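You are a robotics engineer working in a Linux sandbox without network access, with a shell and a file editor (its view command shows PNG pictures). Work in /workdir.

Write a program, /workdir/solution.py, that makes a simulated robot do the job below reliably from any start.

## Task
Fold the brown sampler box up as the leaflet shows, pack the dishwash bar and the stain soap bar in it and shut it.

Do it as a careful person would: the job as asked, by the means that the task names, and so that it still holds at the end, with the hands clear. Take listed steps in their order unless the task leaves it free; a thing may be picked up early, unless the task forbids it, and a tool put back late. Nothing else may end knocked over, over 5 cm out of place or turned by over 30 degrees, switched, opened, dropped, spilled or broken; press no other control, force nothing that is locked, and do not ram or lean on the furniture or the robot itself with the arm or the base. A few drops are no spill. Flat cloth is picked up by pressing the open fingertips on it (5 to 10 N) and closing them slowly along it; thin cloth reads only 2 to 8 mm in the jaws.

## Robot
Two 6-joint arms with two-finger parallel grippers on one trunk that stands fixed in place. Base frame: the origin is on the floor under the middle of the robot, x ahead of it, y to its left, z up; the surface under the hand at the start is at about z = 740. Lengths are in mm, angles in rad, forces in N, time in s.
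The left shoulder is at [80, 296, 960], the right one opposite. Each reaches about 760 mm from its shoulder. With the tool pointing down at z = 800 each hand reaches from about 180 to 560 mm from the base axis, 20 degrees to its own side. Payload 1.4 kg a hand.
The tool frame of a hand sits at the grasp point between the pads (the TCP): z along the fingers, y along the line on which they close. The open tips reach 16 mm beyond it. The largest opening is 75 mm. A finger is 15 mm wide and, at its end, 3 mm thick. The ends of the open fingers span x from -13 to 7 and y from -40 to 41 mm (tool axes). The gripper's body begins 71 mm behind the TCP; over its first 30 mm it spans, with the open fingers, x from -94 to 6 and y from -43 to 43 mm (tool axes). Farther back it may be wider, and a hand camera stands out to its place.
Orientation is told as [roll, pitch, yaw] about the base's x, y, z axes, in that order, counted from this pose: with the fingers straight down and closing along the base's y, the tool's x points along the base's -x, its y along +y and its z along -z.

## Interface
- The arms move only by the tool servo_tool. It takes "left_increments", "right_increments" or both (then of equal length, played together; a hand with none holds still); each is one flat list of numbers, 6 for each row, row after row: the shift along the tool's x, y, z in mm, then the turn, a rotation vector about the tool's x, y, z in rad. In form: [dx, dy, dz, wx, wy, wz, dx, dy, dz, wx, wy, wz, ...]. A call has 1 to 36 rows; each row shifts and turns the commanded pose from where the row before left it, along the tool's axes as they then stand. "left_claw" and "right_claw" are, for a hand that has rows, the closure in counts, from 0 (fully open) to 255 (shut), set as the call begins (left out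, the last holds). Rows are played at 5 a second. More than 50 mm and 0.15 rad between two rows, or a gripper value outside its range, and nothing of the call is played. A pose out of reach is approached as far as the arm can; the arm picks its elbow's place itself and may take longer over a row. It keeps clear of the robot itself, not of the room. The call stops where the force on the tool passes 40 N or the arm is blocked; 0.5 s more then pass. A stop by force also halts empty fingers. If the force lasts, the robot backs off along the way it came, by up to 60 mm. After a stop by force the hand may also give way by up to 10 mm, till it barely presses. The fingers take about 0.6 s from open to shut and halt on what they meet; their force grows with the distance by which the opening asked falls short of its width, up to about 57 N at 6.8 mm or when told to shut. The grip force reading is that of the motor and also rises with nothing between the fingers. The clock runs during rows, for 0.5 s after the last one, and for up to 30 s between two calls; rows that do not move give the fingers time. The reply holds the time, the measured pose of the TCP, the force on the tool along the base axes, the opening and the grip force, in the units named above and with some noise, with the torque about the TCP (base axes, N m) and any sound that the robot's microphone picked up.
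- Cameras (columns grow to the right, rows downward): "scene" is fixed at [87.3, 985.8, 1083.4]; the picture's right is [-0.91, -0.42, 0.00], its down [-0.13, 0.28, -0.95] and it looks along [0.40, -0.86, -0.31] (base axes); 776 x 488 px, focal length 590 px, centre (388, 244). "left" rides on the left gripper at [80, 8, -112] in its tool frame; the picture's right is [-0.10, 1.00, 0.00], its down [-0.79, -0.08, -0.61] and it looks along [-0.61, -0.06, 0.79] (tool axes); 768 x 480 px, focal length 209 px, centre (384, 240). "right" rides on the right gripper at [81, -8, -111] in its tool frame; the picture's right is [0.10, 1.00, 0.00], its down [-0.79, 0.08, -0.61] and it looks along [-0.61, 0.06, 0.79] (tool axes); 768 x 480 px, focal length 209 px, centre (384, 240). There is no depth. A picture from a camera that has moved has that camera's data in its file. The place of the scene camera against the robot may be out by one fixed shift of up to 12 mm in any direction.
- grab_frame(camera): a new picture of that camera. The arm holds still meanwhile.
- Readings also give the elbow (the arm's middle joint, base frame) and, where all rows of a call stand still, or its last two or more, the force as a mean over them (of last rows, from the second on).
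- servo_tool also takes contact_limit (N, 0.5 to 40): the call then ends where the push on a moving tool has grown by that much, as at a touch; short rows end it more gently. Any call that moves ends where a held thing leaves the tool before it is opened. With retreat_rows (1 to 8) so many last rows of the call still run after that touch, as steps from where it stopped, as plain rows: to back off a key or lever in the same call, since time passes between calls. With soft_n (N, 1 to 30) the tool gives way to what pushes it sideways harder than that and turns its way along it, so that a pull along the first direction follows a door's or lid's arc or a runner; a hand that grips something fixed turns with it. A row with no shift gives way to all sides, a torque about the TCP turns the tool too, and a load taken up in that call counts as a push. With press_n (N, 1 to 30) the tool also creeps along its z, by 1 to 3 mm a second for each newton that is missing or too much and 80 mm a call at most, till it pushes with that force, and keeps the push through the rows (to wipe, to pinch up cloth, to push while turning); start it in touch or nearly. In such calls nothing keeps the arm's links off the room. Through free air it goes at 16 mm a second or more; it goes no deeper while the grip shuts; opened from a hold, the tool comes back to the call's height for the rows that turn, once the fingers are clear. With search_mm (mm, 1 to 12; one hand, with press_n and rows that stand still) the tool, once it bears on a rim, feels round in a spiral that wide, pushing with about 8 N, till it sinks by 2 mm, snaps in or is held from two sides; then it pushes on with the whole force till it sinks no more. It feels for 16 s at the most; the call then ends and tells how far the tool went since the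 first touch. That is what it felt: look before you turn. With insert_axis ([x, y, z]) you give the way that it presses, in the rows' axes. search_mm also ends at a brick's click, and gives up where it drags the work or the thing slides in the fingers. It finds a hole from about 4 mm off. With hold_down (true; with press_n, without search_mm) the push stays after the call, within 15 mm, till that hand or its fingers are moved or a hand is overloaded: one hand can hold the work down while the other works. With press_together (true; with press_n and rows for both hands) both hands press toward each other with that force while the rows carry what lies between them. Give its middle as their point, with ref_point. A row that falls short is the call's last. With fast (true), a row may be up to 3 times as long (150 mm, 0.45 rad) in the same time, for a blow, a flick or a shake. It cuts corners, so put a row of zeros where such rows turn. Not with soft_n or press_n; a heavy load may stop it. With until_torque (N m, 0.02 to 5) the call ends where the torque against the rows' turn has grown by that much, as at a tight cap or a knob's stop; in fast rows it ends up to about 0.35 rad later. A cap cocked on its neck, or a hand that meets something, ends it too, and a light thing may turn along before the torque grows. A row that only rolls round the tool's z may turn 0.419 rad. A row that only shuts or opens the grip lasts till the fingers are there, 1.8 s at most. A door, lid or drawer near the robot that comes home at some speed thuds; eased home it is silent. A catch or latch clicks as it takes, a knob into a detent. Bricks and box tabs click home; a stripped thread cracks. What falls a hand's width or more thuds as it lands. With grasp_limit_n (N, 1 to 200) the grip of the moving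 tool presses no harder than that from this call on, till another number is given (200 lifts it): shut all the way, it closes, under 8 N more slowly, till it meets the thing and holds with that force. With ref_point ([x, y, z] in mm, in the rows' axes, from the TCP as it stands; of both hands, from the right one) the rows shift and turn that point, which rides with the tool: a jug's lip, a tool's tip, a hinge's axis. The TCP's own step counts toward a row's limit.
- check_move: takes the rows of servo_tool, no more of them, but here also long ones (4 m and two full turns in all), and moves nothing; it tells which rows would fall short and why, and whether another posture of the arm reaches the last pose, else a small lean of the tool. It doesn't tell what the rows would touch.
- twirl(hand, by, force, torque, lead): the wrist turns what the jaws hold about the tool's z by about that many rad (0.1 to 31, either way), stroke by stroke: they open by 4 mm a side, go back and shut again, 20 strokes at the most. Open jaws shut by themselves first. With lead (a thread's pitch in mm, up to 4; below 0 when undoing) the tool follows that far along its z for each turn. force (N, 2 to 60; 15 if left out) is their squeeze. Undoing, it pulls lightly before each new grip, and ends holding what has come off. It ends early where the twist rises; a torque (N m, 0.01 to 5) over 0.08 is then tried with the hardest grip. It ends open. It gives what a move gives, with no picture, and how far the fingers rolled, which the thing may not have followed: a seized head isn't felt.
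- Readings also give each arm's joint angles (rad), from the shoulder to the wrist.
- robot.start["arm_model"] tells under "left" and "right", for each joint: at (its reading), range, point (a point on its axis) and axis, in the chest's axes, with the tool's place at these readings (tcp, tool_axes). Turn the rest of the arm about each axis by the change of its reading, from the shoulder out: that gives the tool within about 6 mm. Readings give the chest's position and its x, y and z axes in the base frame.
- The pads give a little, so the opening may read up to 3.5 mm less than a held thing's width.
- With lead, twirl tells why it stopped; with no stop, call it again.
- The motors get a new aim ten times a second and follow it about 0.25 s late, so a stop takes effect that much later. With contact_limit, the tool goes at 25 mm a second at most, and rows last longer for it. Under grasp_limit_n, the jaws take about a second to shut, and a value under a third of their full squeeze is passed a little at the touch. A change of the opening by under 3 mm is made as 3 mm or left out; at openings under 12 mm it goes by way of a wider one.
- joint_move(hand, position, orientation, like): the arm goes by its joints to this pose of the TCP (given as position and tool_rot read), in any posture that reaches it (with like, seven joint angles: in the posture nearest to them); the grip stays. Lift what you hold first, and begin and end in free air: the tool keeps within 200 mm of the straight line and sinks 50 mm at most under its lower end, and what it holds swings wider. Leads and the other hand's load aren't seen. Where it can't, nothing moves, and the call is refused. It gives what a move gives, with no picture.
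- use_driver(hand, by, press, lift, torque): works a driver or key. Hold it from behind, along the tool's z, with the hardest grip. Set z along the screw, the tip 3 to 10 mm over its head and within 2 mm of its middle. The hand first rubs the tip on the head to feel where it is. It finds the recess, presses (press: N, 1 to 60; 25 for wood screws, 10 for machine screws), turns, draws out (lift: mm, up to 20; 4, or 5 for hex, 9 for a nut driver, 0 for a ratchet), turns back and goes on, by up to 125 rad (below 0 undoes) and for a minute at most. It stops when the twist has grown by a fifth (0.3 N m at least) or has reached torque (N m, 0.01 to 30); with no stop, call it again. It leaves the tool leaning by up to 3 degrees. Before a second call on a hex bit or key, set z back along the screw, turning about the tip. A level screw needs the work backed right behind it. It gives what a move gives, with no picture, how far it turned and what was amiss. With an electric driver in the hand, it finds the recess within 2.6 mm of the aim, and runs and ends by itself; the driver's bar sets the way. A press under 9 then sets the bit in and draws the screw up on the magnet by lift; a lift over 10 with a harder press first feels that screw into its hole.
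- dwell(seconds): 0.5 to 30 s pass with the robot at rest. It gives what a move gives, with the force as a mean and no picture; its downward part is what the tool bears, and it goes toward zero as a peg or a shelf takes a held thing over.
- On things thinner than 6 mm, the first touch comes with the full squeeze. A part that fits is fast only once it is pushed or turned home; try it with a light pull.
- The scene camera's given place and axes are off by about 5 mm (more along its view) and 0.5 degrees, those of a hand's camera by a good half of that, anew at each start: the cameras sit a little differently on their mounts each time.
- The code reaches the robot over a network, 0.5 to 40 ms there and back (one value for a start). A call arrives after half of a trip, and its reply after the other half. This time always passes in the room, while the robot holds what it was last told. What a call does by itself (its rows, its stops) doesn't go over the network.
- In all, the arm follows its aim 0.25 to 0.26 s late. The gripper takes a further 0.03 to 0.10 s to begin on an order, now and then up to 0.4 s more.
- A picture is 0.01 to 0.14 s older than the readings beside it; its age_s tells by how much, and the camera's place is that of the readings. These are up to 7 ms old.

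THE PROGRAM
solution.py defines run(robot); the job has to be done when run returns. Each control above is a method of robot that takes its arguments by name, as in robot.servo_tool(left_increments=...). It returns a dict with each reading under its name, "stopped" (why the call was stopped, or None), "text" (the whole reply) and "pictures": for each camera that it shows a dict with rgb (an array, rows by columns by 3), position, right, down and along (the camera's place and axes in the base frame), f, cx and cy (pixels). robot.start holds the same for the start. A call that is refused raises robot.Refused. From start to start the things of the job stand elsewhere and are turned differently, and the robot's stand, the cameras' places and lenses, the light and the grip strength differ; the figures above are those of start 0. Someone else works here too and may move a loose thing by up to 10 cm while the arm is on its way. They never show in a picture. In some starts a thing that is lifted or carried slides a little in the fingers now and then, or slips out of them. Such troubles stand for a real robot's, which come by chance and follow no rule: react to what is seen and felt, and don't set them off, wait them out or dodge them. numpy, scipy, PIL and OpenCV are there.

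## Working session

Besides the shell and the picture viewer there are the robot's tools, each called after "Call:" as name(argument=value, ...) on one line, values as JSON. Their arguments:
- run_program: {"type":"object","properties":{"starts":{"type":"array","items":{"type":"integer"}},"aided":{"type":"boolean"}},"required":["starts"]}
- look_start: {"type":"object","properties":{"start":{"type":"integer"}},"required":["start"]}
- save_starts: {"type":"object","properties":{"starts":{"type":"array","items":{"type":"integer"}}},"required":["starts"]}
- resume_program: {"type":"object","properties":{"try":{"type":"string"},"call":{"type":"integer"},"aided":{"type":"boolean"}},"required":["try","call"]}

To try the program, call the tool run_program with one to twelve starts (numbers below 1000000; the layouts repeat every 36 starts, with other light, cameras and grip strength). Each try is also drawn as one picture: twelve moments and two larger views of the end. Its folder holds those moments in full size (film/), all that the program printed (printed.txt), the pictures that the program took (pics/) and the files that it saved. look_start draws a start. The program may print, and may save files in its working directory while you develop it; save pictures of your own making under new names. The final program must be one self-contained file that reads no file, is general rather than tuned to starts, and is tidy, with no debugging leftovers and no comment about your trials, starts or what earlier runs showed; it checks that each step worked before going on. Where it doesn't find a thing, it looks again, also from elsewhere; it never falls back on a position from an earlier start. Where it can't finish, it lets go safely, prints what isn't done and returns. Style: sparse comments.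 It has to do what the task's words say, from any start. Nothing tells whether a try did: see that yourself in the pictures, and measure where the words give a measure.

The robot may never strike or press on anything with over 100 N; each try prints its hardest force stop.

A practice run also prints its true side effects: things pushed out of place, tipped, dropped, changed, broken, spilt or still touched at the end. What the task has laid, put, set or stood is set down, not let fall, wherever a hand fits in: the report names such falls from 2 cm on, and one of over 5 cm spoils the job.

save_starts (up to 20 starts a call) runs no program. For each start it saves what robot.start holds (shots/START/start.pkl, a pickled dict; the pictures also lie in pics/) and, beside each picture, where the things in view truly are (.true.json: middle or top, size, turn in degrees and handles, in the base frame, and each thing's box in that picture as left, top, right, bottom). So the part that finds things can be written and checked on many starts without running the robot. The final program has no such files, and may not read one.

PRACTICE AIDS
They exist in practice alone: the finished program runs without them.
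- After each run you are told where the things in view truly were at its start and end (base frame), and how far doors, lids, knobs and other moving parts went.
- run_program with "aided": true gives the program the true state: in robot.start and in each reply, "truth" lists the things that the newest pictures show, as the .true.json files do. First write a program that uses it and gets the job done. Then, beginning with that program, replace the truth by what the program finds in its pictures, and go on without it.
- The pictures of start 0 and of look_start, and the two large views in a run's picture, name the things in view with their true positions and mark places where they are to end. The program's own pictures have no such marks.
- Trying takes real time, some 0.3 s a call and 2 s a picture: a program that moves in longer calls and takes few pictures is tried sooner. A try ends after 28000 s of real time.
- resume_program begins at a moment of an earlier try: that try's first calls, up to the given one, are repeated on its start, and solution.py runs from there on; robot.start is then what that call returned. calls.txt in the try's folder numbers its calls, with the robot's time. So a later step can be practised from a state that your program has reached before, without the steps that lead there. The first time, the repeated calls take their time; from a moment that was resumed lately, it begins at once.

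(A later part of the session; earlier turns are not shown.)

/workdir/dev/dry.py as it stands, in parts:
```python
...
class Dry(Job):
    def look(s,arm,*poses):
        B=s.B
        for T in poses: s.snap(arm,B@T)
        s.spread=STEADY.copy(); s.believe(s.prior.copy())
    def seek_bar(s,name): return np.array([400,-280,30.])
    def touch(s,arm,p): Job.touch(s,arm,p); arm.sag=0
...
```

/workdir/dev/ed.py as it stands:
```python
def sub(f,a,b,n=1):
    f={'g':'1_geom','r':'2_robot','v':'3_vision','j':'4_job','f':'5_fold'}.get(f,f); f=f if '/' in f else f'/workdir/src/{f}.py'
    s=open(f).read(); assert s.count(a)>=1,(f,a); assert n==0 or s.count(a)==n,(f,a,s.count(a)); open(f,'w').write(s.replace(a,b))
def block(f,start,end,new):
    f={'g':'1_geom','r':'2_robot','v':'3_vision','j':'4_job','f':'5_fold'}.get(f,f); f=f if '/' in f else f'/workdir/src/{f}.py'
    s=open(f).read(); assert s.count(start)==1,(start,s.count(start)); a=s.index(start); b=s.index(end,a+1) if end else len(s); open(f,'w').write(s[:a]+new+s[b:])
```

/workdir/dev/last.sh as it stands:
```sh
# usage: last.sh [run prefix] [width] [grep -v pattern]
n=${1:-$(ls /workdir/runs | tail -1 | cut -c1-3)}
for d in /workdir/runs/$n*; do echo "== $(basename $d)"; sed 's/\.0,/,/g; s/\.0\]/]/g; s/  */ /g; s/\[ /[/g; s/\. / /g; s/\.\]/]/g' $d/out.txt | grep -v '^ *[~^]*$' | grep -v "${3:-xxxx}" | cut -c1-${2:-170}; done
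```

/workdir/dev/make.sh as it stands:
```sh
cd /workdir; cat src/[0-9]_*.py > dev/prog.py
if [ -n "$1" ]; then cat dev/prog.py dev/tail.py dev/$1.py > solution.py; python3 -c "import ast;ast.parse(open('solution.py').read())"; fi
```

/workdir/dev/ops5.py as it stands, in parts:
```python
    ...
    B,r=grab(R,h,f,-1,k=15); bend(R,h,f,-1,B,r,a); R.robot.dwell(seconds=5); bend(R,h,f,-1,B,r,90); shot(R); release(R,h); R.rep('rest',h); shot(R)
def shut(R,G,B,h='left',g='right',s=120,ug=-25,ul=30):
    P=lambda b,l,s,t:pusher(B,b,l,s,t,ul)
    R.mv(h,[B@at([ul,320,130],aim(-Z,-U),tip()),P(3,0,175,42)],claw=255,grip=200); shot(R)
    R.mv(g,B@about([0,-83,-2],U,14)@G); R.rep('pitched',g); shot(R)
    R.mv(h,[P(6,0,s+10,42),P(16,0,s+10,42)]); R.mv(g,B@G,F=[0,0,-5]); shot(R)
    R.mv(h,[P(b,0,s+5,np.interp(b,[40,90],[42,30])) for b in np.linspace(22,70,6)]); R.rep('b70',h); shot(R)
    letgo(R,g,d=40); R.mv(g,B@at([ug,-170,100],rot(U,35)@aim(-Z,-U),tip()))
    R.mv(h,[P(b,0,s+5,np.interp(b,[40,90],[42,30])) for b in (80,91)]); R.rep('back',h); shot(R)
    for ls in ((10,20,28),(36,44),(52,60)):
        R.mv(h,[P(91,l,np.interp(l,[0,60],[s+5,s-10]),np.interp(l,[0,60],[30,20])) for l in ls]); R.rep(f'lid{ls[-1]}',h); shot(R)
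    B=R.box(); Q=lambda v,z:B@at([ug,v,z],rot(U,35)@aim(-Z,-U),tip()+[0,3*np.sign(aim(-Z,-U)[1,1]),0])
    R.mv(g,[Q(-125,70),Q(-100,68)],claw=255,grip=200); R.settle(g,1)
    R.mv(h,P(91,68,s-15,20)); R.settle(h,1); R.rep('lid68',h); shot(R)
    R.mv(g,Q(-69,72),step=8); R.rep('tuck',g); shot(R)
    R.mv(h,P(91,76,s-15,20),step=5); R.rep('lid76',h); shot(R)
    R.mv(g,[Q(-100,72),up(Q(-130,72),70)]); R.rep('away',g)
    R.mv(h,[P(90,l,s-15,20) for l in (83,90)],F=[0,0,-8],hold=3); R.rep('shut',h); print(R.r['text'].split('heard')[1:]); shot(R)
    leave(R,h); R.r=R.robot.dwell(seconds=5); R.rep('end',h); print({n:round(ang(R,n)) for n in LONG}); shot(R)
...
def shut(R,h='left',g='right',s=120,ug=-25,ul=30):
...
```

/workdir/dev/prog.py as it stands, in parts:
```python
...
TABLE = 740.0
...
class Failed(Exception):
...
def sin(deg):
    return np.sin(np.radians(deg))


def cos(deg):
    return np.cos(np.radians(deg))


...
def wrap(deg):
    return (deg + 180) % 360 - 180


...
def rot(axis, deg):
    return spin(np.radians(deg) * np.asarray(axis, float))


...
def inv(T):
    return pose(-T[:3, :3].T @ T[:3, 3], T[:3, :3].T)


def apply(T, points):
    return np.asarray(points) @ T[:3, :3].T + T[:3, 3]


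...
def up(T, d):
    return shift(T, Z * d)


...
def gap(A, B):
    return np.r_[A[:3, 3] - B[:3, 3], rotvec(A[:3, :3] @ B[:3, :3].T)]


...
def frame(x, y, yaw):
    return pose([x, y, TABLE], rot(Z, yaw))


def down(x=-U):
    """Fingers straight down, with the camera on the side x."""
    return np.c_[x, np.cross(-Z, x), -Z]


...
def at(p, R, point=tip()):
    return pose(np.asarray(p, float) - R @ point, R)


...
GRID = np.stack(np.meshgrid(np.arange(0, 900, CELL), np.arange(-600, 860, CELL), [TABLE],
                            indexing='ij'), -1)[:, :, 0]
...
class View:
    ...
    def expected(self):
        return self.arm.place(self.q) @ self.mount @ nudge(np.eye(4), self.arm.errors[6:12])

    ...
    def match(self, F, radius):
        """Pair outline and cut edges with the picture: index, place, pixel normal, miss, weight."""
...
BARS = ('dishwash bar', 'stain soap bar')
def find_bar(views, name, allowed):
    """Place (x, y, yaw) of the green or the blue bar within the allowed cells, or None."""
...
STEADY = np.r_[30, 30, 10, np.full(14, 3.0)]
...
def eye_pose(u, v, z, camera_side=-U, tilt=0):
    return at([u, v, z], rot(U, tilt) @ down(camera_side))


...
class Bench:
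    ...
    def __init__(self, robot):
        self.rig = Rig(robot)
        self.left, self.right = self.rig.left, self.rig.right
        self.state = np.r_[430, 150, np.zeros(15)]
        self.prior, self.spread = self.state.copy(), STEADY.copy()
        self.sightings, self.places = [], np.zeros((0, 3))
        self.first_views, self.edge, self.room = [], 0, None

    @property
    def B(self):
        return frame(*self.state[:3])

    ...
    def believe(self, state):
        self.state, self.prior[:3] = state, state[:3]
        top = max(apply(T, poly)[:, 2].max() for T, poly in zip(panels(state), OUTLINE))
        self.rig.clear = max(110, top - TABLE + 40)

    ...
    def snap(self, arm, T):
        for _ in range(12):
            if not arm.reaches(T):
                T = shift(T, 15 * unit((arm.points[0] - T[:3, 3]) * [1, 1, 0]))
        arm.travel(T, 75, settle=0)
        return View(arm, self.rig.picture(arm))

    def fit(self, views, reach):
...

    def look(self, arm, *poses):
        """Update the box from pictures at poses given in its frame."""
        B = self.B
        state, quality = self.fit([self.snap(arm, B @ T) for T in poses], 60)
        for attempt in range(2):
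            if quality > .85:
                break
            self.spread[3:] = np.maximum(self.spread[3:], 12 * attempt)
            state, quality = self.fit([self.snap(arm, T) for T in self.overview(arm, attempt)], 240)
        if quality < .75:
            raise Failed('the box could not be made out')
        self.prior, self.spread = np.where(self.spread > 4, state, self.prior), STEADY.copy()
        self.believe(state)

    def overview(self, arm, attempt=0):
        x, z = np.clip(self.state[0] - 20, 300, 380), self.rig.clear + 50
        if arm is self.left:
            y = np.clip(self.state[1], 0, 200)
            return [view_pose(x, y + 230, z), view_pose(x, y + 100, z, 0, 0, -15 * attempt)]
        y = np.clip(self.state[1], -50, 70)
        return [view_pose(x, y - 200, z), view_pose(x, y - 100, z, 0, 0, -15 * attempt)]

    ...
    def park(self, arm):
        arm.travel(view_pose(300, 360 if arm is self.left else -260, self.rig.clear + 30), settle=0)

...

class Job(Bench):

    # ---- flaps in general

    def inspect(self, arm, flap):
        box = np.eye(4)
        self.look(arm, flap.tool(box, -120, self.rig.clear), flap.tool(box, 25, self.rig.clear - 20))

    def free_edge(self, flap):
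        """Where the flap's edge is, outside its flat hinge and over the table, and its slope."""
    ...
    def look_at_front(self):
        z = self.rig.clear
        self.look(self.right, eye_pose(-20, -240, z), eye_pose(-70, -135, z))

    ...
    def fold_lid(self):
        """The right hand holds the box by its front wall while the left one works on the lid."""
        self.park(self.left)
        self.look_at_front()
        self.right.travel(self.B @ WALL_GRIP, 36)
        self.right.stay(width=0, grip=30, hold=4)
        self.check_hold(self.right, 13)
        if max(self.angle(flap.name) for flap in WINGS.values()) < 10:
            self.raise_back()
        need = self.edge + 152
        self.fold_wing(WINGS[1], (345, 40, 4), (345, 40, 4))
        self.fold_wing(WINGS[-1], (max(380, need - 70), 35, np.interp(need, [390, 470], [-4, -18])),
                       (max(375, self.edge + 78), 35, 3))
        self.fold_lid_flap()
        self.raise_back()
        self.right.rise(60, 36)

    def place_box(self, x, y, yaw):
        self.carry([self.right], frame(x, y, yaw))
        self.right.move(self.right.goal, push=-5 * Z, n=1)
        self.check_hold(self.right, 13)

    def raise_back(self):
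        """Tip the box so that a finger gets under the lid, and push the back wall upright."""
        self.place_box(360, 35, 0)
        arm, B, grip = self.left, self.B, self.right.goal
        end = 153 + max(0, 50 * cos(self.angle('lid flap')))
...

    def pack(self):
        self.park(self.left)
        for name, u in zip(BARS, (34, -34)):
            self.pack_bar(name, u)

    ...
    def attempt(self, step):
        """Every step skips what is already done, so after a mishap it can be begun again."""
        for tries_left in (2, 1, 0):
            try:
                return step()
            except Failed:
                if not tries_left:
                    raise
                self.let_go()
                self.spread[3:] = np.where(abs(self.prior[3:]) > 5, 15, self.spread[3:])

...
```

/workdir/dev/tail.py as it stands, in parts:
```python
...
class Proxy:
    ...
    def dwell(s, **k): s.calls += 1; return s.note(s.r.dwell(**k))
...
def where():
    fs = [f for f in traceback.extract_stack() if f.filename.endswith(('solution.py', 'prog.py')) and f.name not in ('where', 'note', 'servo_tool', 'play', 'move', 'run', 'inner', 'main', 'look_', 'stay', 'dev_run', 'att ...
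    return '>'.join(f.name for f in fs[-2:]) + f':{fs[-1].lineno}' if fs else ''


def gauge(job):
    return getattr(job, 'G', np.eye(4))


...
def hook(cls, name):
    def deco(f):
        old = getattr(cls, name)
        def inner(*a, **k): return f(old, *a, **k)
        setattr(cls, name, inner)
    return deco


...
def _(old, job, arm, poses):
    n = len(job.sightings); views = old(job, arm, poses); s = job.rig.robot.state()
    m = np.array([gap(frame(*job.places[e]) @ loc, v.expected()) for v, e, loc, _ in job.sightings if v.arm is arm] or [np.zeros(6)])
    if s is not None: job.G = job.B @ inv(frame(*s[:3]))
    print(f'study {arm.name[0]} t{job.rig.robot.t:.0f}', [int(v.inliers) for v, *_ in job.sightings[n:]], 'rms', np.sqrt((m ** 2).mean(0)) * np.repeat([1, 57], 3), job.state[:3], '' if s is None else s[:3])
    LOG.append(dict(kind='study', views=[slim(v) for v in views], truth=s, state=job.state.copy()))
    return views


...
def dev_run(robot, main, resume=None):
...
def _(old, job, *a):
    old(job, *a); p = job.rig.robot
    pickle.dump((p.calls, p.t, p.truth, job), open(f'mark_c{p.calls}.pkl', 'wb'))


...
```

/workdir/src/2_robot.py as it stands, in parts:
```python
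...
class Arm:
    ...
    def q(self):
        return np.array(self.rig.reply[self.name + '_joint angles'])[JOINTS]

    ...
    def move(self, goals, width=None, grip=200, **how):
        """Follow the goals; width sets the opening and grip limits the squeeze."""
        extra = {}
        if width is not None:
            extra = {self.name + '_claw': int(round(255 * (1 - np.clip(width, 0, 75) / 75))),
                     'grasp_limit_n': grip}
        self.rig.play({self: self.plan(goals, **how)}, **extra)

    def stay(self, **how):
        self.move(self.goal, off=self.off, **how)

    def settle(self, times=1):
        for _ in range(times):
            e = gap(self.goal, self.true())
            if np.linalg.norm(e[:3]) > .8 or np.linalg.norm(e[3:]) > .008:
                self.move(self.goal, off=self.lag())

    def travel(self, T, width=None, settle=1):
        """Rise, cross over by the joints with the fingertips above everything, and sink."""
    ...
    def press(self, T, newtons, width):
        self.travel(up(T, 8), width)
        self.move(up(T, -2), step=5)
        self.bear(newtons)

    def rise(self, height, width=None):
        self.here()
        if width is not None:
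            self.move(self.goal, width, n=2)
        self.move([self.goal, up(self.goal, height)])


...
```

```bash
cd /workdir/dev && python3 - <<'EOF'
from ed import *
block('j',"    def look(self, arm, *poses):","    def overview(",'''    def look(self, arm, *poses):
        """Update the box from pictures at poses given in its frame."""
        views = [self.snap(arm, self.B @ T) for T in poses]
        state, quality = self.fit(views, 60)
        for attempt in range(2):
            if quality > .85:
                break
            self.spread[3:] = np.maximum(self.spread[3:], 12 * attempt)
            views = [self.snap(arm, T) for T in self.overview(arm, attempt)]
            state, quality = self.fit(views, 240)
        if quality < .75:
            raise Failed('the box could not be made out')
        self.prior, self.spread = np.where(self.spread > 4, state, self.prior), STEADY.copy()
        self.believe(state)
        return views

''')
sub('j',"        self.first_views, self.edge, self.room = [], 0, None\n","        self.first_views, self.edge, self.room = [], 0, None\n        self.packed = set()\n")
block('f',"    def pack(self):","    def shut(",'''    def look_inside(self):
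        """Places of the bars that lie in the box."""
        views = self.look(self.right, *[eye_pose(0, v, self.rig.clear, -V) for v in (-170, -10)])
        inside = (abs(apply(inv(self.B), GRID)[..., :2]) < 80).all(2)
        places = {name: find_bar(views[1:], name, inside) for name in BARS}
        return {name: place for name, place in places.items() if place is not None}

    def pack(self):
        self.park(self.left)
        for _ in range(8):
            inside = self.look_inside()
            self.packed &= set(inside)
            name = next((name for name in BARS if name not in self.packed), None)
            if name is None:
                return
            others = [apply(inv(self.B), [*place[:2], 0])[0] for other, place in inside.items() if other != name]
            slot = np.r_[apply(self.B, [-34 if sum(others) > 0 else 34, 0, 0])[:2], self.state[2] + 90]
            if self.pack_bar(inside[name] if name in inside else self.seek_bar(name), slot, name in inside):
                self.packed.add(name)
        raise Failed('the bars could not be packed')

    def pack_bar(self, place, slot, in_box):
        """Carry a bar low over the table, lift it over the front wall and set it down."""
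        arm = self.right
        heading = np.degrees(np.arctan2(*(place[:2] - arm.points[0, :2])[::-1]))
        place = np.r_[place[:2], heading + wrap(2 * (place[2] - heading)) / 2]
        gate = slot - np.r_[150 * self.B[:2, 1], 0]
        arm.travel(over_bar(*place, 25), 62 if in_box else 75)
        arm.move(over_bar(*place, 3 + 3 * in_box), off=arm.off)
        arm.stay(width=0, grip=30, hold=4)
        if in_box:
            legs = [np.linspace((*place, 14), (*slot, 14), 3)]
        else:
            legs = [[(*place, 36)], np.linspace((*place, 36), (*gate, 36), 5), [(*gate, 82), (*slot, 82), (*slot, 17)]]
        for leg in legs:
            if not 46 < arm.width < 57:
                break
            arm.move([over_bar(*numbers) for numbers in leg], turn=.14)
        if not 46 < arm.width < 57:
            arm.move(arm.goal, 62, n=3)
            arm.rise(100)
            return False
        arm.settle()
        arm.move(over_bar(*slot, 5), step=6)
        arm.move(arm.goal, 59, n=3)
        arm.move(up(arm.goal, 100))
        return True

''')
sub('f',"class Job(Bench):\n",'''def over_bar(x, y, yaw, z):
    along = np.array([cos(yaw), sin(yaw), 0])
    return at([x, y, TABLE + z], rot(np.cross(along, Z), 12) @ down(-along))


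class Job(Bench):
''')
sub('f',"""        self.right.rise(60, 36)

""","""        self.right.rise(60, 36)
        self.seat_top()

    def seat_top(self):
        \"\"\"Press the front wall's top flat again, which the grip has left sloping.\"\"\"
        self.look_at_front()
        self.right.press(self.B @ at([0, -76.5, 61], down(-V)), 9, 0)
        self.rig.dwell(4)
        self.right.rise(50)

""")
sub('f',"for tries_left in (2, 1, 0):","for tries_left in (3, 2, 1, 0):")
sub('/workdir/dev/tail.py',"""    old(job, *a); p = job.rig.robot
    pickle.dump((p.calls, p.t, p.truth, job), open(f'mark_c{p.calls}.pkl', 'wb'))
""","""    r = old(job, *a); p = job.rig.robot
    pickle.dump((p.calls, p.t, p.truth, job), open(f'mark_c{p.calls}.pkl', 'wb')); return r


@hook(Job, 'look_inside')
def _(old, job):
    r = old(job); t = job.rig.robot.truth
    print('inside', {k[:4]: (np.r_[apply(inv(job.B), [*p[:2], 0])[:2], wrap(2 * (p[2] - job.state[2] - 90)) / 2], k in t and np.r_[p[:2] - apply(gauge(job), t[k]['centre'])[:2], t[k]['centre'][2] - 740]) for k, p in r.items()}); return r
""")
sub('/workdir/dev/tail.py',"'rms', np.sqrt((m ** 2).mean(0)) * np.repeat([1, 57], 3),","'chi', [int((lambda d: d @ I @ d)(gap(frame(*job.places[e]) @ loc, v.expected()))) for v, e, loc, I in job.sightings],")
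sub('/workdir/dev/dry.py',"    def seek_bar(","    def look_inside(s): s.look(s.right,*[eye_pose(0,v,s.rig.clear,-V) for v in (-170,-10)]); return {n:np.r_[s.state[:2]+[34,0],0] for n in s.packed}\n    def seek_bar(")
EOF
cd ..; cat > dev/m1.py <<'EOF'


def run(robot): dev_run(robot, chain_)
EOF
sh dev/make.sh m1; python3 dev/dry.py "[(400,200,140,215),(420,100,-20,315)]" 7; grep -n "def press" -B2 -A6 dev/ops5.py | cut -c1-200 | head -30; grep -n "76.5" dev/*.py runs/04[0-2]*/*.txt | cut -c1-250 | head
```

```text
400 200 140 215
 at [354.1 256.8 140. ]
  fold_sides t149 n83 p18 [360.  80.   0.];  fold_ears t304 n167 p46 [375.  70.   0.];  fold_front t375 n215 p56 [370.  50.   0.];  fold_lid t597 n345 p82 [360.  35.   0.];  pack t641 n370 p88 [360.  35.   0.];  shut t678 n388 p92 [360.  35.   0.];  let_go t686 n394 p92 [360.  35.   0.];
420 100 -20 315
 at [479.4 139.4 -20. ]
  fold_sides t142 n75 p16 [360.  80.   0.];  fold_ears t297 n159 p44 [415.  70.   0.];  fold_front t370 n207 p54 [385.  50.   0.];  fold_lid t593 n337 p80 [360.  35.   0.];  pack t637 n362 p86 [360.  35.   0.];  shut t674 n380 p90 [360.  35.   0.];  let_go t682 n386 p90 [360.  35.   0.];
dev/prog.py:1368:        self.right.press(self.B @ at([0, -76.5, 61], down(-V)), 9, 0)
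runs/040_start13/calls.txt:276:276 564.2 s servo_tool
runs/041_start13/calls.txt:276:276 564.2 s servo_tool
runs/042_start2/calls.txt:66:66 76.5 s servo_tool
runs/042_start2/calls.txt:67:67 76.5 s grab_frame
```

Call:
run_program(starts=[7,5,2,25], aided=true)

```text
start 7: the program ran to its end; ended at 1105 s after 746 calls; force stops 1, the hardest at 40 N; side effects: none; picture: runs/046_start7/film.png
truly, at the start (base frame, mm): brown sampler box middle [450.0, 190.0, 741.0], turned 152.0 degrees; dishwash bar middle [332.0, -189.0, 749.0], turned -8.0 degrees; brown sampler box inside top [449.0, 188.0, 743.0], turned 152.0 degrees; stain soap bar middle [467.0, -188.0, 749.0], turned -38.0 degrees; brown sampler box right back ear middle [297.0, 149.0, 741.0], turned to 0.0 degrees (shut 90.0, open 0.0); brown sampler box back wall middle [398.0, 92.0, 741.0], turned to -0.0 degrees (shut 90.0, open 0.0); brown sampler box right lid wing middle [255.0, 44.0, 741.0], turned to 0.0 degrees (shut 90.0, open 0.0); brown sampler box right side middle [347.0, 244.0, 741.0], turned to -0.0 degrees (shut 90.0, open 0.0); brown sampler box lid middle [348.0, -1.0, 741.0], turned to 0.0 degrees (shut 90.0, open 0.0); brown sampler box left back ear middle [501.0, 41.0, 741.0], turned to 0.0 degrees (shut 90.0, open 0.0); brown sampler box right front ear middle [398.0, 339.0, 741.0], turned to -0.0 degrees (shut 90.0, open 0.0); trial disinfectant bottle middle [510.0, -755.0, 806.0], turned 40.0 degrees; brown sampler box lid flap middle [301.0, -91.0, 741.0], turned to 0.0 degrees (shut 90.0, open 0.0); brown sampler box left lid wing middle [439.0, -53.0, 741.0], turned to 0.0 degrees (shut 90.0, open 0.0); brown sampler box left side middle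 [552.0, 136.0, 741.0], turned to -0.0 degrees (shut 90.0, open 0.0); brown sampler box front wall middle [501.0, 288.0, 741.0], turned to -0.0 degrees (shut 90.0, open 0.0)
truly, at the end (base frame, mm): brown sampler box middle [358.0, -60.0, 741.0], turned -4.0 degrees; dishwash bar middle [389.0, -65.0, 752.0], turned 84.0 degrees; brown sampler box inside top [358.0, -59.0, 743.0], turned -4.0 degrees; stain soap bar middle [324.0, -59.0, 752.0], turned 86.0 degrees; brown sampler box wall top middle [353.0, -139.0, 800.0], turned to 74.4 degrees (shut 90.0, open 0.0); brown sampler box left front ear middle [296.0, -135.0, 771.0], turned to 89.6 degrees (shut 90.0, open 0.0); brown sampler box front wall middle [353.0, -142.0, 771.0], turned to 89.7 degrees (shut 90.0, open 0.0); brown sampler box inner wall middle [353.0, -135.0, 773.0], turned to 104.7 degrees (shut 90.0, open 0.0); brown sampler box lid flap middle [353.0, -130.0, 772.0], turned to 86.7 degrees (shut 90.0, open 0.0); brown sampler box lid middle [358.0, -53.0, 798.0], turned to 93.2 degrees (shut 90.0, open 0.0); brown sampler box left side middle [271.0, -55.0, 771.0], turned to 89.5 degrees (shut 90.0, open 0.0); brown sampler box left lid wing middle [277.0, -51.0, 775.0], turned to 92.6 degrees (shut 90.0, open 0.0); brown sampler box right lid wing middle [437.0, -61.0, 776.0], turned to 97.3 degrees (shut 90.0, open 0.0); brown sampler box right side middle [444.0, -66.0, 771.0], turned to 89.5 degrees (shut 90.0, open 0.0); brown sampler box left back ear middle [306.0, 21.0, 771.0], turned to 89.8 degrees (shut 90.0, open 0.0); brown sampler box back wall middle [363.0, 22.0, 771.0], turned to 87.9 degrees (shut 90.0, open 0.0)
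truly, parts that move: brown sampler box right back ear turns from 90 (shut) to 0 (open) degrees: 0 at the start, -27.6 to 172.1 on the way, 89.8 at the end; brown sampler box back wall turns from 90 (shut) to 0 (open) degrees: -0 at the start, -2.3 to 90.4 on the way, 87.9 at the end; brown sampler box right lid wing turns from 90 (shut) to 0 (open) degrees: 0 at the start, 0 to 166 on the way, 97.3 at the end; brown sampler box right side turns from 90 (shut) to 0 (open) degrees: -0 at the start, -0 to 147.6 on the way, 89.5 at the end; brown sampler box lid turns from 90 (shut) to 0 (open) degrees: 0 at the start, -3.2 to 93.2 on the way, 93.2 at the end; brown sampler box left back ear turns from 90 (shut) to 0 (open) degrees: 0 at the start, -25.5 to 172.1 on the way, 89.8 at the end; brown sampler box right front ear turns from 90 (shut) to 0 (open) degrees: -0 at the start, -27.3 to 172.1 on the way, 89.6 at the end; brown sampler box lid flap turns from 90 (shut) to 0 (open) degrees: 0 at the start, 0 to 134.9 on the way, 86.7 at the end

start 5: the program ran to its end; ended at 149 s after 112 calls; force stops 0; side effects: none; picture: runs/046_start5/film.png
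truly, at the start (base frame, mm): brown sampler box middle [489.0, 118.0, 741.0], turned 41.0 degrees; dishwash bar middle [348.0, -279.0, 749.0], turned -180.0 degrees; brown sampler box inside top [487.0, 119.0, 743.0], turned 41.0 degrees; stain soap bar middle [540.0, -249.0, 749.0], turned -45.0 degrees; brown sampler box lid flap middle [279.0, 356.0, 741.0], turned to 0.0 degrees (shut 90.0, open 0.0); brown sampler box right lid wing middle [422.0, 352.0, 741.0], turned to 0.0 degrees (shut 90.0, open 0.0); brown sampler box lid middle [346.0, 280.0, 741.0], turned to -0.0 degrees (shut 90.0, open 0.0); brown sampler box left lid wing middle [265.0, 214.0, 741.0], turned to 0.0 degrees (shut 90.0, open 0.0); brown sampler box back wall middle [415.0, 201.0, 741.0], turned to -0.0 degrees (shut 90.0, open 0.0); brown sampler box right back ear middle [504.0, 275.0, 741.0], turned to 0.0 degrees (shut 90.0, open 0.0); brown sampler box left front ear middle [473.0, -39.0, 741.0], turned to -0.0 degrees (shut 90.0, open 0.0); brown sampler box left side middle [402.0, 42.0, 741.0], turned to 0.0 degrees (shut 90.0, open 0.0); brown sampler box left back ear middle [331.0, 123.0, 741.0], turned to 0.0 degrees (shut 90.0, open 0.0); brown sampler box wall top middle [583.0, 10.0, 741.0], turned to 0.0 degrees (shut 90.0, open 0.0); brown sampler box inner wall middle [604.0, -14.0, 741.0], turned to 0.0 degrees (shut 90.0, open 0.0); brown sampler box front wall middle [562.0, 35.0, 741.0], turned to -0.0 degrees (shut 90.0, open 0.0)
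truly, at the end (base frame, mm): brown sampler box middle [399.0, 159.0, 741.0], turned 41.0 degrees; dishwash bar middle [348.0, -279.0, 749.0], turned -180.0 degrees; brown sampler box inside top [398.0, 160.0, 743.0], turned 41.0 degrees; stain soap bar middle [540.0, -249.0, 749.0], turned -45.0 degrees; brown sampler box lid middle [256.0, 321.0, 742.0], turned to -0.0 degrees (shut 90.0, open 0.0); brown sampler box right lid wing middle [331.0, 393.0, 742.0], turned to 0.2 degrees (shut 90.0, open 0.0); brown sampler box lid flap middle [189.0, 397.0, 741.0], turned to 0.0 degrees (shut 90.0, open 0.0); brown sampler box back wall middle [325.0, 242.0, 742.0], turned to 0.0 degrees (shut 90.0, open 0.0); brown sampler box right back ear middle [414.0, 316.0, 742.0], turned to 0.2 degrees (shut 90.0, open 0.0); brown sampler box left lid wing middle [175.0, 255.0, 742.0], turned to 0.1 degrees (shut 90.0, open 0.0); brown sampler box left back ear middle [241.0, 163.0, 742.0], turned to 0.2 degrees (shut 90.0, open 0.0); brown sampler box right side middle [485.0, 236.0, 742.0], turned to 0.2 degrees (shut 90.0, open 0.0); brown sampler box left side middle [312.0, 83.0, 742.0], turned to 0.2 degrees (shut 90.0, open 0.0); brown sampler box right front ear middle [557.0, 155.0, 742.0], turned to 0.0 degrees (shut 90.0, open 0.0); brown sampler box front wall middle [472.0, 76.0, 742.0], turned to 0.5 degrees (shut 90.0, open 0.0); brown sampler box left front ear middle [384.0, 2.0, 742.0], turned to -0.0 degrees (shut 90.0, open 0.0)
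truly, parts that move: brown sampler box lid flap turns from 90 (shut) to 0 (open) degrees: 0 at the start, 0 to 0 on the way, 0 at the end; brown sampler box right lid wing turns from 90 (shut) to 0 (open) degrees: 0 at the start, 0 to 0.2 on the way, 0.2 at the end; brown sampler box lid turns from 90 (shut) to 0 (open) degrees: -0 at the start, -0 to -0 on the way, -0 at the end; brown sampler box left lid wing turns from 90 (shut) to 0 (open) degrees: 0 at the start, 0 to 0.1 on the way, 0.1 at the end; brown sampler box back wall turns from 90 (shut) to 0 (open) degrees: -0 at the start, -0 to -0 on the way, 0 at the end; brown sampler box right back ear turns from 90 (shut) to 0 (open) degrees: 0 at the start, 0 to 0.2 on the way, 0.2 at the end; brown sampler box left front ear turns from 90 (shut) to 0 (open) degrees: -0 at the start, -0 to -0 on the way, -0 at the end; brown sampler box left side turns from 90 (shut) to 0 (open) degrees: 0 at the start, 0 to 0.2 on the way, 0.2 at the end

start 2: the program ran to its end; ended at 290 s after 189 calls; force stops 0; side effects: none; picture: runs/046_start2/film.png
truly, at the start (base frame, mm): brown sampler box middle [500.0, 200.0, 741.0], turned -23.0 degrees; dishwash bar middle [493.0, -235.0, 749.0], turned -10.0 degrees; brown sampler box inside top [501.0, 202.0, 743.0], turned -23.0 degrees; stain soap bar middle [634.0, -219.0, 749.0], turned -55.0 degrees; brown sampler box left lid wing middle [491.0, 444.0, 741.0], turned to 0.0 degrees (shut 90.0, open 0.0); brown sampler box left back ear middle [437.0, 345.0, 741.0], turned to 0.0 degrees (shut 90.0, open 0.0); brown sampler box left side middle [394.0, 246.0, 741.0], turned to -0.0 degrees (shut 90.0, open 0.0); brown sampler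 box lid middle [586.0, 399.0, 741.0], turned to 0.0 degrees (shut 90.0, open 0.0); brown sampler box lid flap middle [625.0, 492.0, 741.0], turned to 0.0 degrees (shut 90.0, open 0.0); brown sampler box back wall middle [544.0, 302.0, 741.0], turned to -0.0 degrees (shut 90.0, open 0.0); brown sampler box left front ear middle [351.0, 147.0, 741.0], turned to -0.0 degrees (shut 90.0, open 0.0)
truly, at the end (base frame, mm): brown sampler box middle [305.0, 153.0, 57.0], turned 174.0 degrees; dishwash bar middle [473.0, -237.0, 749.0], turned -23.0 degrees; brown sampler box inside top [306.0, 154.0, 55.0], turned 174.0 degrees; stain soap bar middle [461.0, -383.0, 749.0], turned -88.0 degrees
truly, parts that move: brown sampler box left lid wing turns from 90 (shut) to 0 (open) degrees: 0 at the start, 0 to 0.1 on the way, 0.1 at the end; brown sampler box left back ear turns from 90 (shut) to 0 (open) degrees: 0 at the start, -25.6 to 0.2 on the way, -11.6 at the end; brown sampler box left side turns from 90 (shut) to 0 (open) degrees: -0 at the start, -0 to 147 on the way, 87.5 at the end; brown sampler box lid turns from 90 (shut) to 0 (open) degrees: 0 at the start, -1.4 to 0 on the way, -1.4 at the end; brown sampler box lid flap turns from 90 (shut) to 0 (open) degrees: 0 at the start, 0 to 0 on the way, 0 at the end; brown sampler box back wall turns from 90 (shut) to 0 (open) degrees: -0 at the start, -2.7 to 0.1 on the way, -1.3 at the end; brown sampler box left front ear turns from 90 (shut) to 0 (open) degrees: -0 at the start, -25.3 to -0 on the way, -11.3 at the end; brown sampler box inner wall turns from 90 (shut) to 0 (open) degrees: 0 at the start, 0 to 0 on the way, -0 at the end

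start 25: the program ran to its end; ended at 1222 s after 815 calls; force stops 1, the hardest at 40 N; side effects: none; picture: runs/046_start25/film.png
truly, at the start (base frame, mm): brown sampler box middle [410.0, 338.0, 741.0], turned -168.0 degrees; dishwash bar middle [290.0, -161.0, 749.0], turned 107.0 degrees; brown sampler box inside top [410.0, 336.0, 743.0], turned -168.0 degrees; stain soap bar middle [415.0, -163.0, 749.0], turned -130.0 degrees; brown sampler box right side middle [297.0, 314.0, 741.0], turned to -0.0 degrees (shut 90.0, open 0.0); brown sampler box front wall middle [387.0, 446.0, 741.0], turned to -0.0 degrees (shut 90.0, open 0.0); brown sampler box right front ear middle [274.0, 419.0, 741.0], turned to -0.0 degrees (shut 90.0, open 0.0); brown sampler box wall top middle [380.0, 478.0, 741.0], turned to -0.0 degrees (shut 90.0, open 0.0); brown sampler box right lid wing middle [354.0, 101.0, 741.0], turned to 0.0 degrees (shut 90.0, open 0.0); brown sampler box inner wall middle [373.0, 509.0, 741.0], turned to 0.0 degrees (shut 90.0, open 0.0); brown sampler box back wall middle [433.0, 230.0, 741.0], turned to -0.0 degrees (shut 90.0, open 0.0); brown sampler box left side middle [523.0, 362.0, 741.0], turned to -0.0 degrees (shut 90.0, open 0.0); brown sampler box right back ear middle [319.0, 209.0, 741.0], turned to 0.0 degrees (shut 90.0, open 0.0); brown sampler box left front ear middle [500.0, 467.0, 741.0], turned to -0.0 degrees (shut 90.0, open 0.0); brown sampler box lid flap middle [476.0, 28.0, 741.0], turned to 0.0 degrees (shut 90.0, open 0.0); brown sampler box left back ear middle [545.0, 257.0, 741.0], turned to 0.0 degrees (shut 90.0, open 0.0)
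truly, at the end (base frame, mm): brown sampler box middle [352.0, -279.0, 771.0], turned -48.0 degrees; dishwash bar middle [395.0, -127.0, 764.0], turned -76.0 degrees; brown sampler box inside top [354.0, -278.0, 772.0], turned -48.0 degrees; stain soap bar middle [456.0, -359.0, 749.0], turned -140.0 degrees; brown sampler box left side middle [302.0, -207.0, 798.0], turned to 88.9 degrees (shut 90.0, open 0.0); brown sampler box left back ear middle [376.0, -181.0, 770.0], turned to 90.2 degrees (shut 90.0, open 0.0); brown sampler box left front ear middle [267.0, -278.0, 827.0], turned to 89.6 degrees (shut 90.0, open 0.0); brown sampler box wall top middle [314.0, -314.0, 854.0], turned to 78.8 degrees (shut 90.0, open 0.0); brown sampler box inner wall middle [309.0, -318.0, 826.0], turned to 100.3 degrees (shut 90.0, open 0.0); brown sampler box front wall middle [303.0, -323.0, 828.0], turned to 89.6 degrees (shut 90.0, open 0.0); brown sampler box left lid wing middle [462.0, -80.0, 763.0], turned to 106.3 degrees (shut 90.0, open 0.0); brown sampler box back wall middle [431.0, -209.0, 741.0], turned to 21.2 degrees (shut 90.0, open 0.0); brown sampler box right back ear middle [453.0, -267.0, 770.0], turned to 89.7 degrees (shut 90.0, open 0.0); brown sampler box right side middle [418.0, -337.0, 798.0], turned to 88.6 degrees (shut 90.0, open 0.0); brown sampler box lid middle [510.0, -139.0, 742.0], turned to -0.0 degrees (shut 90.0, open 0.0); brown sampler box right lid wing middle [565.0, -196.0, 764.0], turned to 96.1 degrees (shut 90.0, open 0.0)
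truly, parts that move: brown sampler box right side turns from 90 (shut) to 0 (open) degrees: -0 at the start, -0 to 147.3 on the way, 88.6 at the end; brown sampler box front wall turns from 90 (shut) to 0 (open) degrees: -0 at the start, -0.8 to 90.5 on the way, 89.6 at the end; brown sampler box right front ear turns from 90 (shut) to 0 (open) degrees: -0 at the start, -27.9 to 172.1 on the way, 89.8 at the end; brown sampler box wall top turns from 90 (shut) to 0 (open) degrees: -0 at the start, -1.2 to 87.3 on the way, 78.8 at the end; brown sampler box right lid wing turns from 90 (shut) to 0 (open) degrees: 0 at the start, 0 to 163.9 on the way, 96.1 at the end; brown sampler box inner wall turns from 90 (shut) to 0 (open) degrees: 0 at the start, 0 to 130.9 on the way, 100.3 at the end; brown sampler box back wall turns from 90 (shut) to 0 (open) degrees: -0 at the start, -2.2 to 90 on the way, 21.2 at the end; brown sampler box left side turns from 90 (shut) to 0 (open) degrees: -0 at the start, -0 to 147.1 on the way, 88.9 at the end
```

```bash
cd /workdir; cat > dev/brief.sh <<'EOF'
# usage: brief.sh [run prefix] [width]: everything but the looks that went well
n=${1:-$(ls /workdir/runs | tail -1 | cut -c1-3)}
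sh /workdir/dev/last.sh $n ${2:-140} | python3 -c "
import sys,re
for l in sys.stdin:
    l=l.rstrip()
    m=re.match(r'L\d+ c\d+ t\d+ (\S+) q(\S+) \[.*?\] (e\[(.*?)\])?',l)
    if m:
        e=[abs(float(x)) for x in (m[4] or '0').split()]
        big=[x for n,x in re.findall(r'([A-Z]+)-?\d+\(([-+]\d+)\)',l) if abs(int(x))>(14 if n in('TOP','RF','LF') else 7)]
        if float(m[2])>.9 and max(e)<4.5 and not big: continue
    if re.match(r' *(slip|felt|heard|sag|edge|MARK (?!end)|bar )',l) and not 'thud' in l: continue
    print(l)
"
EOF
sh dev/brief.sh
```

```text
== 046_start2
study l t12 [51, 160, 175, 185] chi [1, 1, 2, 1] [507 196.4 -23.7] [500 200 -23]
study l t54 [60, 142, 132, 152, 161, 172, 123] chi [4, 2, 2, 1, 4, 7, 4, 10, 5, 3, 4] [471.1 135.7 -22 ] [467 138 -22]
study r t89 [160, 192, 122, 185, 135, 149, 94] chi [4, 2, 2, 1, 4, 7, 4, 10, 5, 3, 4, 2, 3, 5, 9, 4, 0, 4] [470 133.6 -22.3] [467 138 -22]
 heard: thud fold_side>rise:363
L7 c136 t217 fold_side q0.00 [344 164 13] e[35.4 14.8 -159.6] LS88(+1) LB-12(+4) LF-11(+3)
L8 c140 t222 fold_side q0.90 [168 264 -1] e[-139.9 114.3 -174.7] LS88(-2) LB-12(+4) LF-11(+3)
 SHORT 141 fold_sides>fold_side:1163 ['left hand out of reach, approached as far as the arm can: row 13 (row 13: the arm would me']
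L9 c144 t228 fold_side q0.79 [170 320 -1] e[-138.2 170.3 -174.8]
L10 c148 t233 fold_side q0.86 [124 376 39] e[-184.1 226.4 -134.7]
FAILED the box could not be brought within reach fold_sides:1156>fold_side:1168>bring:915
 SHORT 156 fold_sides>fold_side:1163 ['left hand out of reach, approached as far as the arm can: row 18 (row 18: the arm would me']
 SHORT 158 fold_sides>fold_side:1163 ['left hand out of reach, approached as far as the arm can: row 2 (row 2: the arm would meet']
L11 c159 t248 fold_side q0.89 [84 332 49] e[-223.1 182.4 -124.7] LS88(-2) LB-12(+4) LF-11(+3)
FAILED the box could not be brought within reach fold_sides:1155>fold_side:1168>bring:915
 SHORT 167 fold_sides>fold_side:1163 ['left hand out of reach, approached as far as the arm can: row 17 (row 17: the arm would me']
 SHORT 169 fold_sides>fold_side:1163 ['left hand out of reach, approached as far as the arm can: row 3 (row 3: the arm would meet']
L12 c170 t265 fold_side q0.67 [84 272 46] e[-224.1 122.4 -128.1] LS88(-2) LB-12(+4) LF-11(+3)
 SHORT 171 fold_sides>fold_side:1163 ['left hand out of reach, approached as far as the arm can: row 1 (row 1: the arm would meet']
L13 c174 t270 fold_side q0.72 [80 288 86] e[-228.1 138.4 -88.1] LS88(-2) LB-12(+4) LF-11(+3)
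L14 c178 t274 fold_side q0.88 [100 380 56] e[-208.1 230.4 -118.1] RS1(-1) LS88(-2) RB0(-0) LB-12(+4) RF1(-1) LF-11(+3) FW0(-0) TOP0(+0) IN-0
FAILED the box could not be brought within reach fold_sides:1155>fold_side:1168>bring:915
 SHORT 186 fold_sides>fold_side:1163 ['left hand out of reach, approached as far as the arm can: row 21 (row 21: the arm would me']
 SHORT 188 fold_sides>fold_side:1163 ['left hand out of reach, approached as far as the arm can: row 1 (row 1: the arm would meet']
L15 c189 t290 fold_side q0.90 [72 328 56] e[-236.1 178.4 -118.1] LS88(-2) LB-12(+4) LF-11(+3)
GAVE UP the box could not be brought within reach
MARK end c189 t290 pics53 real190 cpu15
== 046_start25
study l t12 [202, 196, 215, 135] chi [3, 2, 3, 4] [418.1 331.3 -168.8] [410 338 -168]
study l t54 [49, 117, 142, 132, 180, 210, 125] chi [3, 0, 6, 6, 3, 12, 5, 6, 3, 2, 2] [373.2 265 -170 ] [369 272 -169]
study r t88 [216, 220, 146, 163, 188, 176, 127] chi [3, 0, 6, 6, 3, 12, 5, 6, 3, 2, 2, 3, 4, 16, 10, 9, 2, 5] [373.3 267.6 -169.6] [369 272
L4 c99 t142 fold_side q0.00 [384 324 -170] e[10.7 56.4 0 ]
 STOP 109 row 1 (left hand): F at 40 N (the readings take>pinch:1054
FAILED an arm was held up fold_sides:1155>fold_side:1172>take:1104>pinch:1054>stay:332
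L6 c120 t173 fold_side q0.00 [380 328 -169] e[7.7 60.4 0.2]
L8 c139 t203 take q0.00 [360 324 -179] e[-12.3 57.4 -9.8] RS22(-6)
L10 c161 t248 fold_side q0.98 [270 181 -7] e[-0.5 -0.3 -0.1] RS50(-0) RB0(+0) RF38(-43)
L11 c172 t263 bring q0.98 [350 136 -2] e[1 -0.6 -0.4] RF37(-40)
L12 c183 t275 bring q0.98 [358 133 -2] e[1.3 0.2 0 ] RF37(-40)
 SHORT 236 take>scoop:1082 ['left hand out of reach, approached as far as the arm can: row 7 (row 7: the arm would meet']
L39 c489 t728 raise_back q0.98 [362 33 0] e[3.2 -0.8 0.2] FW90(-5) TOP86(-17) IN95(+6) BK29(+1)
L51 c668 t989 raise_back q0.97 [363 39 -1] e[2.6 -2 -0.1] TOP80(-13) BK90(-58) RW96(+5)
inside {}
inside {}
L55 c723 t1081 look_inside q0.67 [365 -6 -9] e[-1.1 75.9 -5.5] RB98(-11) BK21(+10)
L56 c727 t1087 look_inside q0.75 [368 -104 -1] e[2.3 -22 2.2] RS89(+12) RB98(-10)
L57 c731 t1090 look_inside q0.78 [371 -130 0] e[4.6 -48 3.3] RS89(-28) LS89(+1) RB98(-38) LB90(-1) RF90(+0) LF90(+0) FW90(+0) TOP79(+4) IN10
inside {}
L58 c750 t1121 look_inside q0.53 [421 -162 -11] e[70.1 120.8 37.1] RS89(-26) RB90(-30) BK21(-18) LID-0(+18) RW96(+31) LW106(-19) FL80(-9)
L59 c754 t1127 look_inside q0.67 [323 -360 -40] e[-28.1 -76.7 8.4] RS89(-29) RB90(-26) BK21(-20) LID-0(+17) RW96(+36) LW106(-16) FL80(-11)
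L60 c758 t1130 look_inside q0.69 [323 -334 -44] e[-28.1 -50.9 5 ] RS89(-34) LS89(-17) RB90(-41) LB90(+23) RF90(+0) LF90(+0) FW90(+0) TOP79(+
FAILED the box could not be made out pack:1477>look_inside:1469>look:812
L61 c769 t1148 look_inside q0.53 [428 -158 -9] e[77.1 125.2 39.3] RS89(-35) LS89(+24) RB90(-36) LB90(-2) RF90(+1) LF90(+0) FW90(-12) TOP79(+
L62 c773 t1156 look_inside q0.71 [319 -325 -46] e[-31.7 -41.7 2.9] RS89(-18) LS89(-12) RB90(-36) LB90(+18) RF90(+0) LF90(+0) FW90(+0) TOP79(
L63 c777 t1161 look_inside q0.72 [331 -327 -44] e[-20.5 -43.7 4.9] RS89(-30) LS89(-20) RB90(-41) LB90(+27) RF90(+0) LF90(+0) FW90(+0) TOP79(
FAILED the box could not be made out pack:1477>look_inside:1469>look:812
L64 c788 t1178 look_inside q0.54 [426 -161 -7] e[74.6 122.3 41.4] RS89(-50) LS89(+25) RB90(-23) LB90(-2) RF90(-13) LF90(+0) FW90(+0) TOP79(+
L65 c792 t1186 look_inside q0.71 [319 -325 -46] e[-32 -42.2 2.9] RS89(-20) LS89(-12) RB90(-39) LB90(-10) RF90(+0) LF90(+0) FW90(+0) TOP79(+4
L66 c796 t1192 look_inside q0.75 [335 -320 -44] e[-16.3 -37.2 4.6] RS89(-24) LS89(-18) RB90(-50) LB90(+13) RF90(+0) LF90(+0) FW90(+0) TOP79(
FAILED the box could not be made out pack:1477>look_inside:1469>look:812
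L67 c807 t1209 look_inside q0.58 [426 -157 -9] e[75.2 126.7 39.1] RS89(-43) LS89(+26) RB90(-24) LB90(-2) RF90(+0) LF90(+0) FW90(+0) TOP79(+4
L68 c811 t1217 look_inside q0.72 [317 -327 -46] e[-33.6 -43.7 2.1] RS89(-34) LS89(-11) RB90(-46) LB90(+7) RF90(+0) LF90(+0) FW90(+0) TOP79(+
L69 c815 t1222 look_inside q0.71 [329 -327 -44] e[-22.1 -44.1 4.9] RS89(-32) LS89(-18) RB90(-29) LB90(+25) RF90(+0) LF90(+0) FW90(+0) TOP79(
GAVE UP the box could not be made out
MARK end c815 t1222 pics171 real985 cpu64
== 046_start5
study l t11 [37, 189, 154, 133] chi [2, 0, 2, 5] [511.6 107.2 40.6] [489 118 41]
study l t53 [31, 105, 126, 101, 102, 171, 88] chi [4, 1, 5, 4, 7, 5, 3, 6, 2, 2, 6] [418.5 149.9 40.7] [399 159 41]
study r t87 [139, 194, 106, 140, 166, 129, 110] chi [4, 1, 5, 4, 7, 5, 3, 6, 2, 2, 6, 1, 3, 9, 13, 4, 2, 2] [413.7 143.3 39.3] [399 159 41]
FAILED the stain soap bar was not found tidy_bars:979>seek_bar:973
FAILED the stain soap bar was not found tidy_bars:979>seek_bar:973
FAILED the stain soap bar was not found tidy_bars:979>seek_bar:973
GAVE UP the stain soap bar was not found
MARK end c112 t149 pics40 real93 cpu9
== 046_start7
study l t13 [205, 135, 195, 176] chi [1, 1, 2, 1] [442.9 191.4 152 ] [450 190 152]
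study l t67 [30, 87, 109, 141, 134, 150, 116] chi [3, 1, 5, 1, 3, 8, 4, 7, 3, 1, 3] [370.9 259.1 155.6] [380 256 156]
study r t101 [153, 183, 116, 118, 141, 129, 107] chi [3, 1, 5, 1, 3, 8, 4, 7, 3, 2, 3, 1, 4, 2, 3, 2, 3, 0] [373.4 269.3 157.6] [380 256 156
 STOP 347 row 1 (right hand): F at 40 N (the reading take>pinch:1054
FAILED an arm was held up fold_front:1279>take:1104>pinch:1054>stay:332
L31 c404 t590 fold_front q0.98 [380 62 -1] e[3.6 0.1 0.3] TOP10(-11) IN57(+8)
L45 c614 t896 raise_back q0.97 [361 39 0] e[2.6 -2.3 0.6] TOP76(-7) BK90(-58)
inside {}
inside {}
L49 c667 t980 look_inside q0.80 [364 -16 -2] e[4.7 30.8 0.8] RF90(+7) TOP74(+10) BK30(+6) RW98(+7)
L50 c671 t986 look_inside q0.96 [363 -48 -2] e[3.3 -0.9 0.7] LF90(+9) TOP74(+8) RW98(+14)
inside {'dish': (array([30.1, -31.1, 1.6]), array([5.7, -2.5, 12 ]))}
inside {'dish': (array([27 , -28.4, 1.5]), array([2.8, -0.5, 12 ]))}
L52 c694 t1022 look_inside q0.92 [363 -47 -1] e[3.1 0.3 0.9] TOP74(+6) RW98(+8)
inside {'dish': (array([28.6, -4.4, -2.6]), array([0.4, -0.7, 12 ]))}
inside {'dish': (array([29.4, -0.4, 1.3]), array([0.4, 3.3, 12 ])), 'stai': (array([-38.6, -1.8, 1.3]), array([-2.4, -0.8, 12 ]))}
END RS90 LS90 RB90 LB90 RF90 LF90 FW90 TOP74 IN105 BK88 LID93 RW97 LW93 FL87
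MARK end c746 t1104 pics142 real854 cpu36
```

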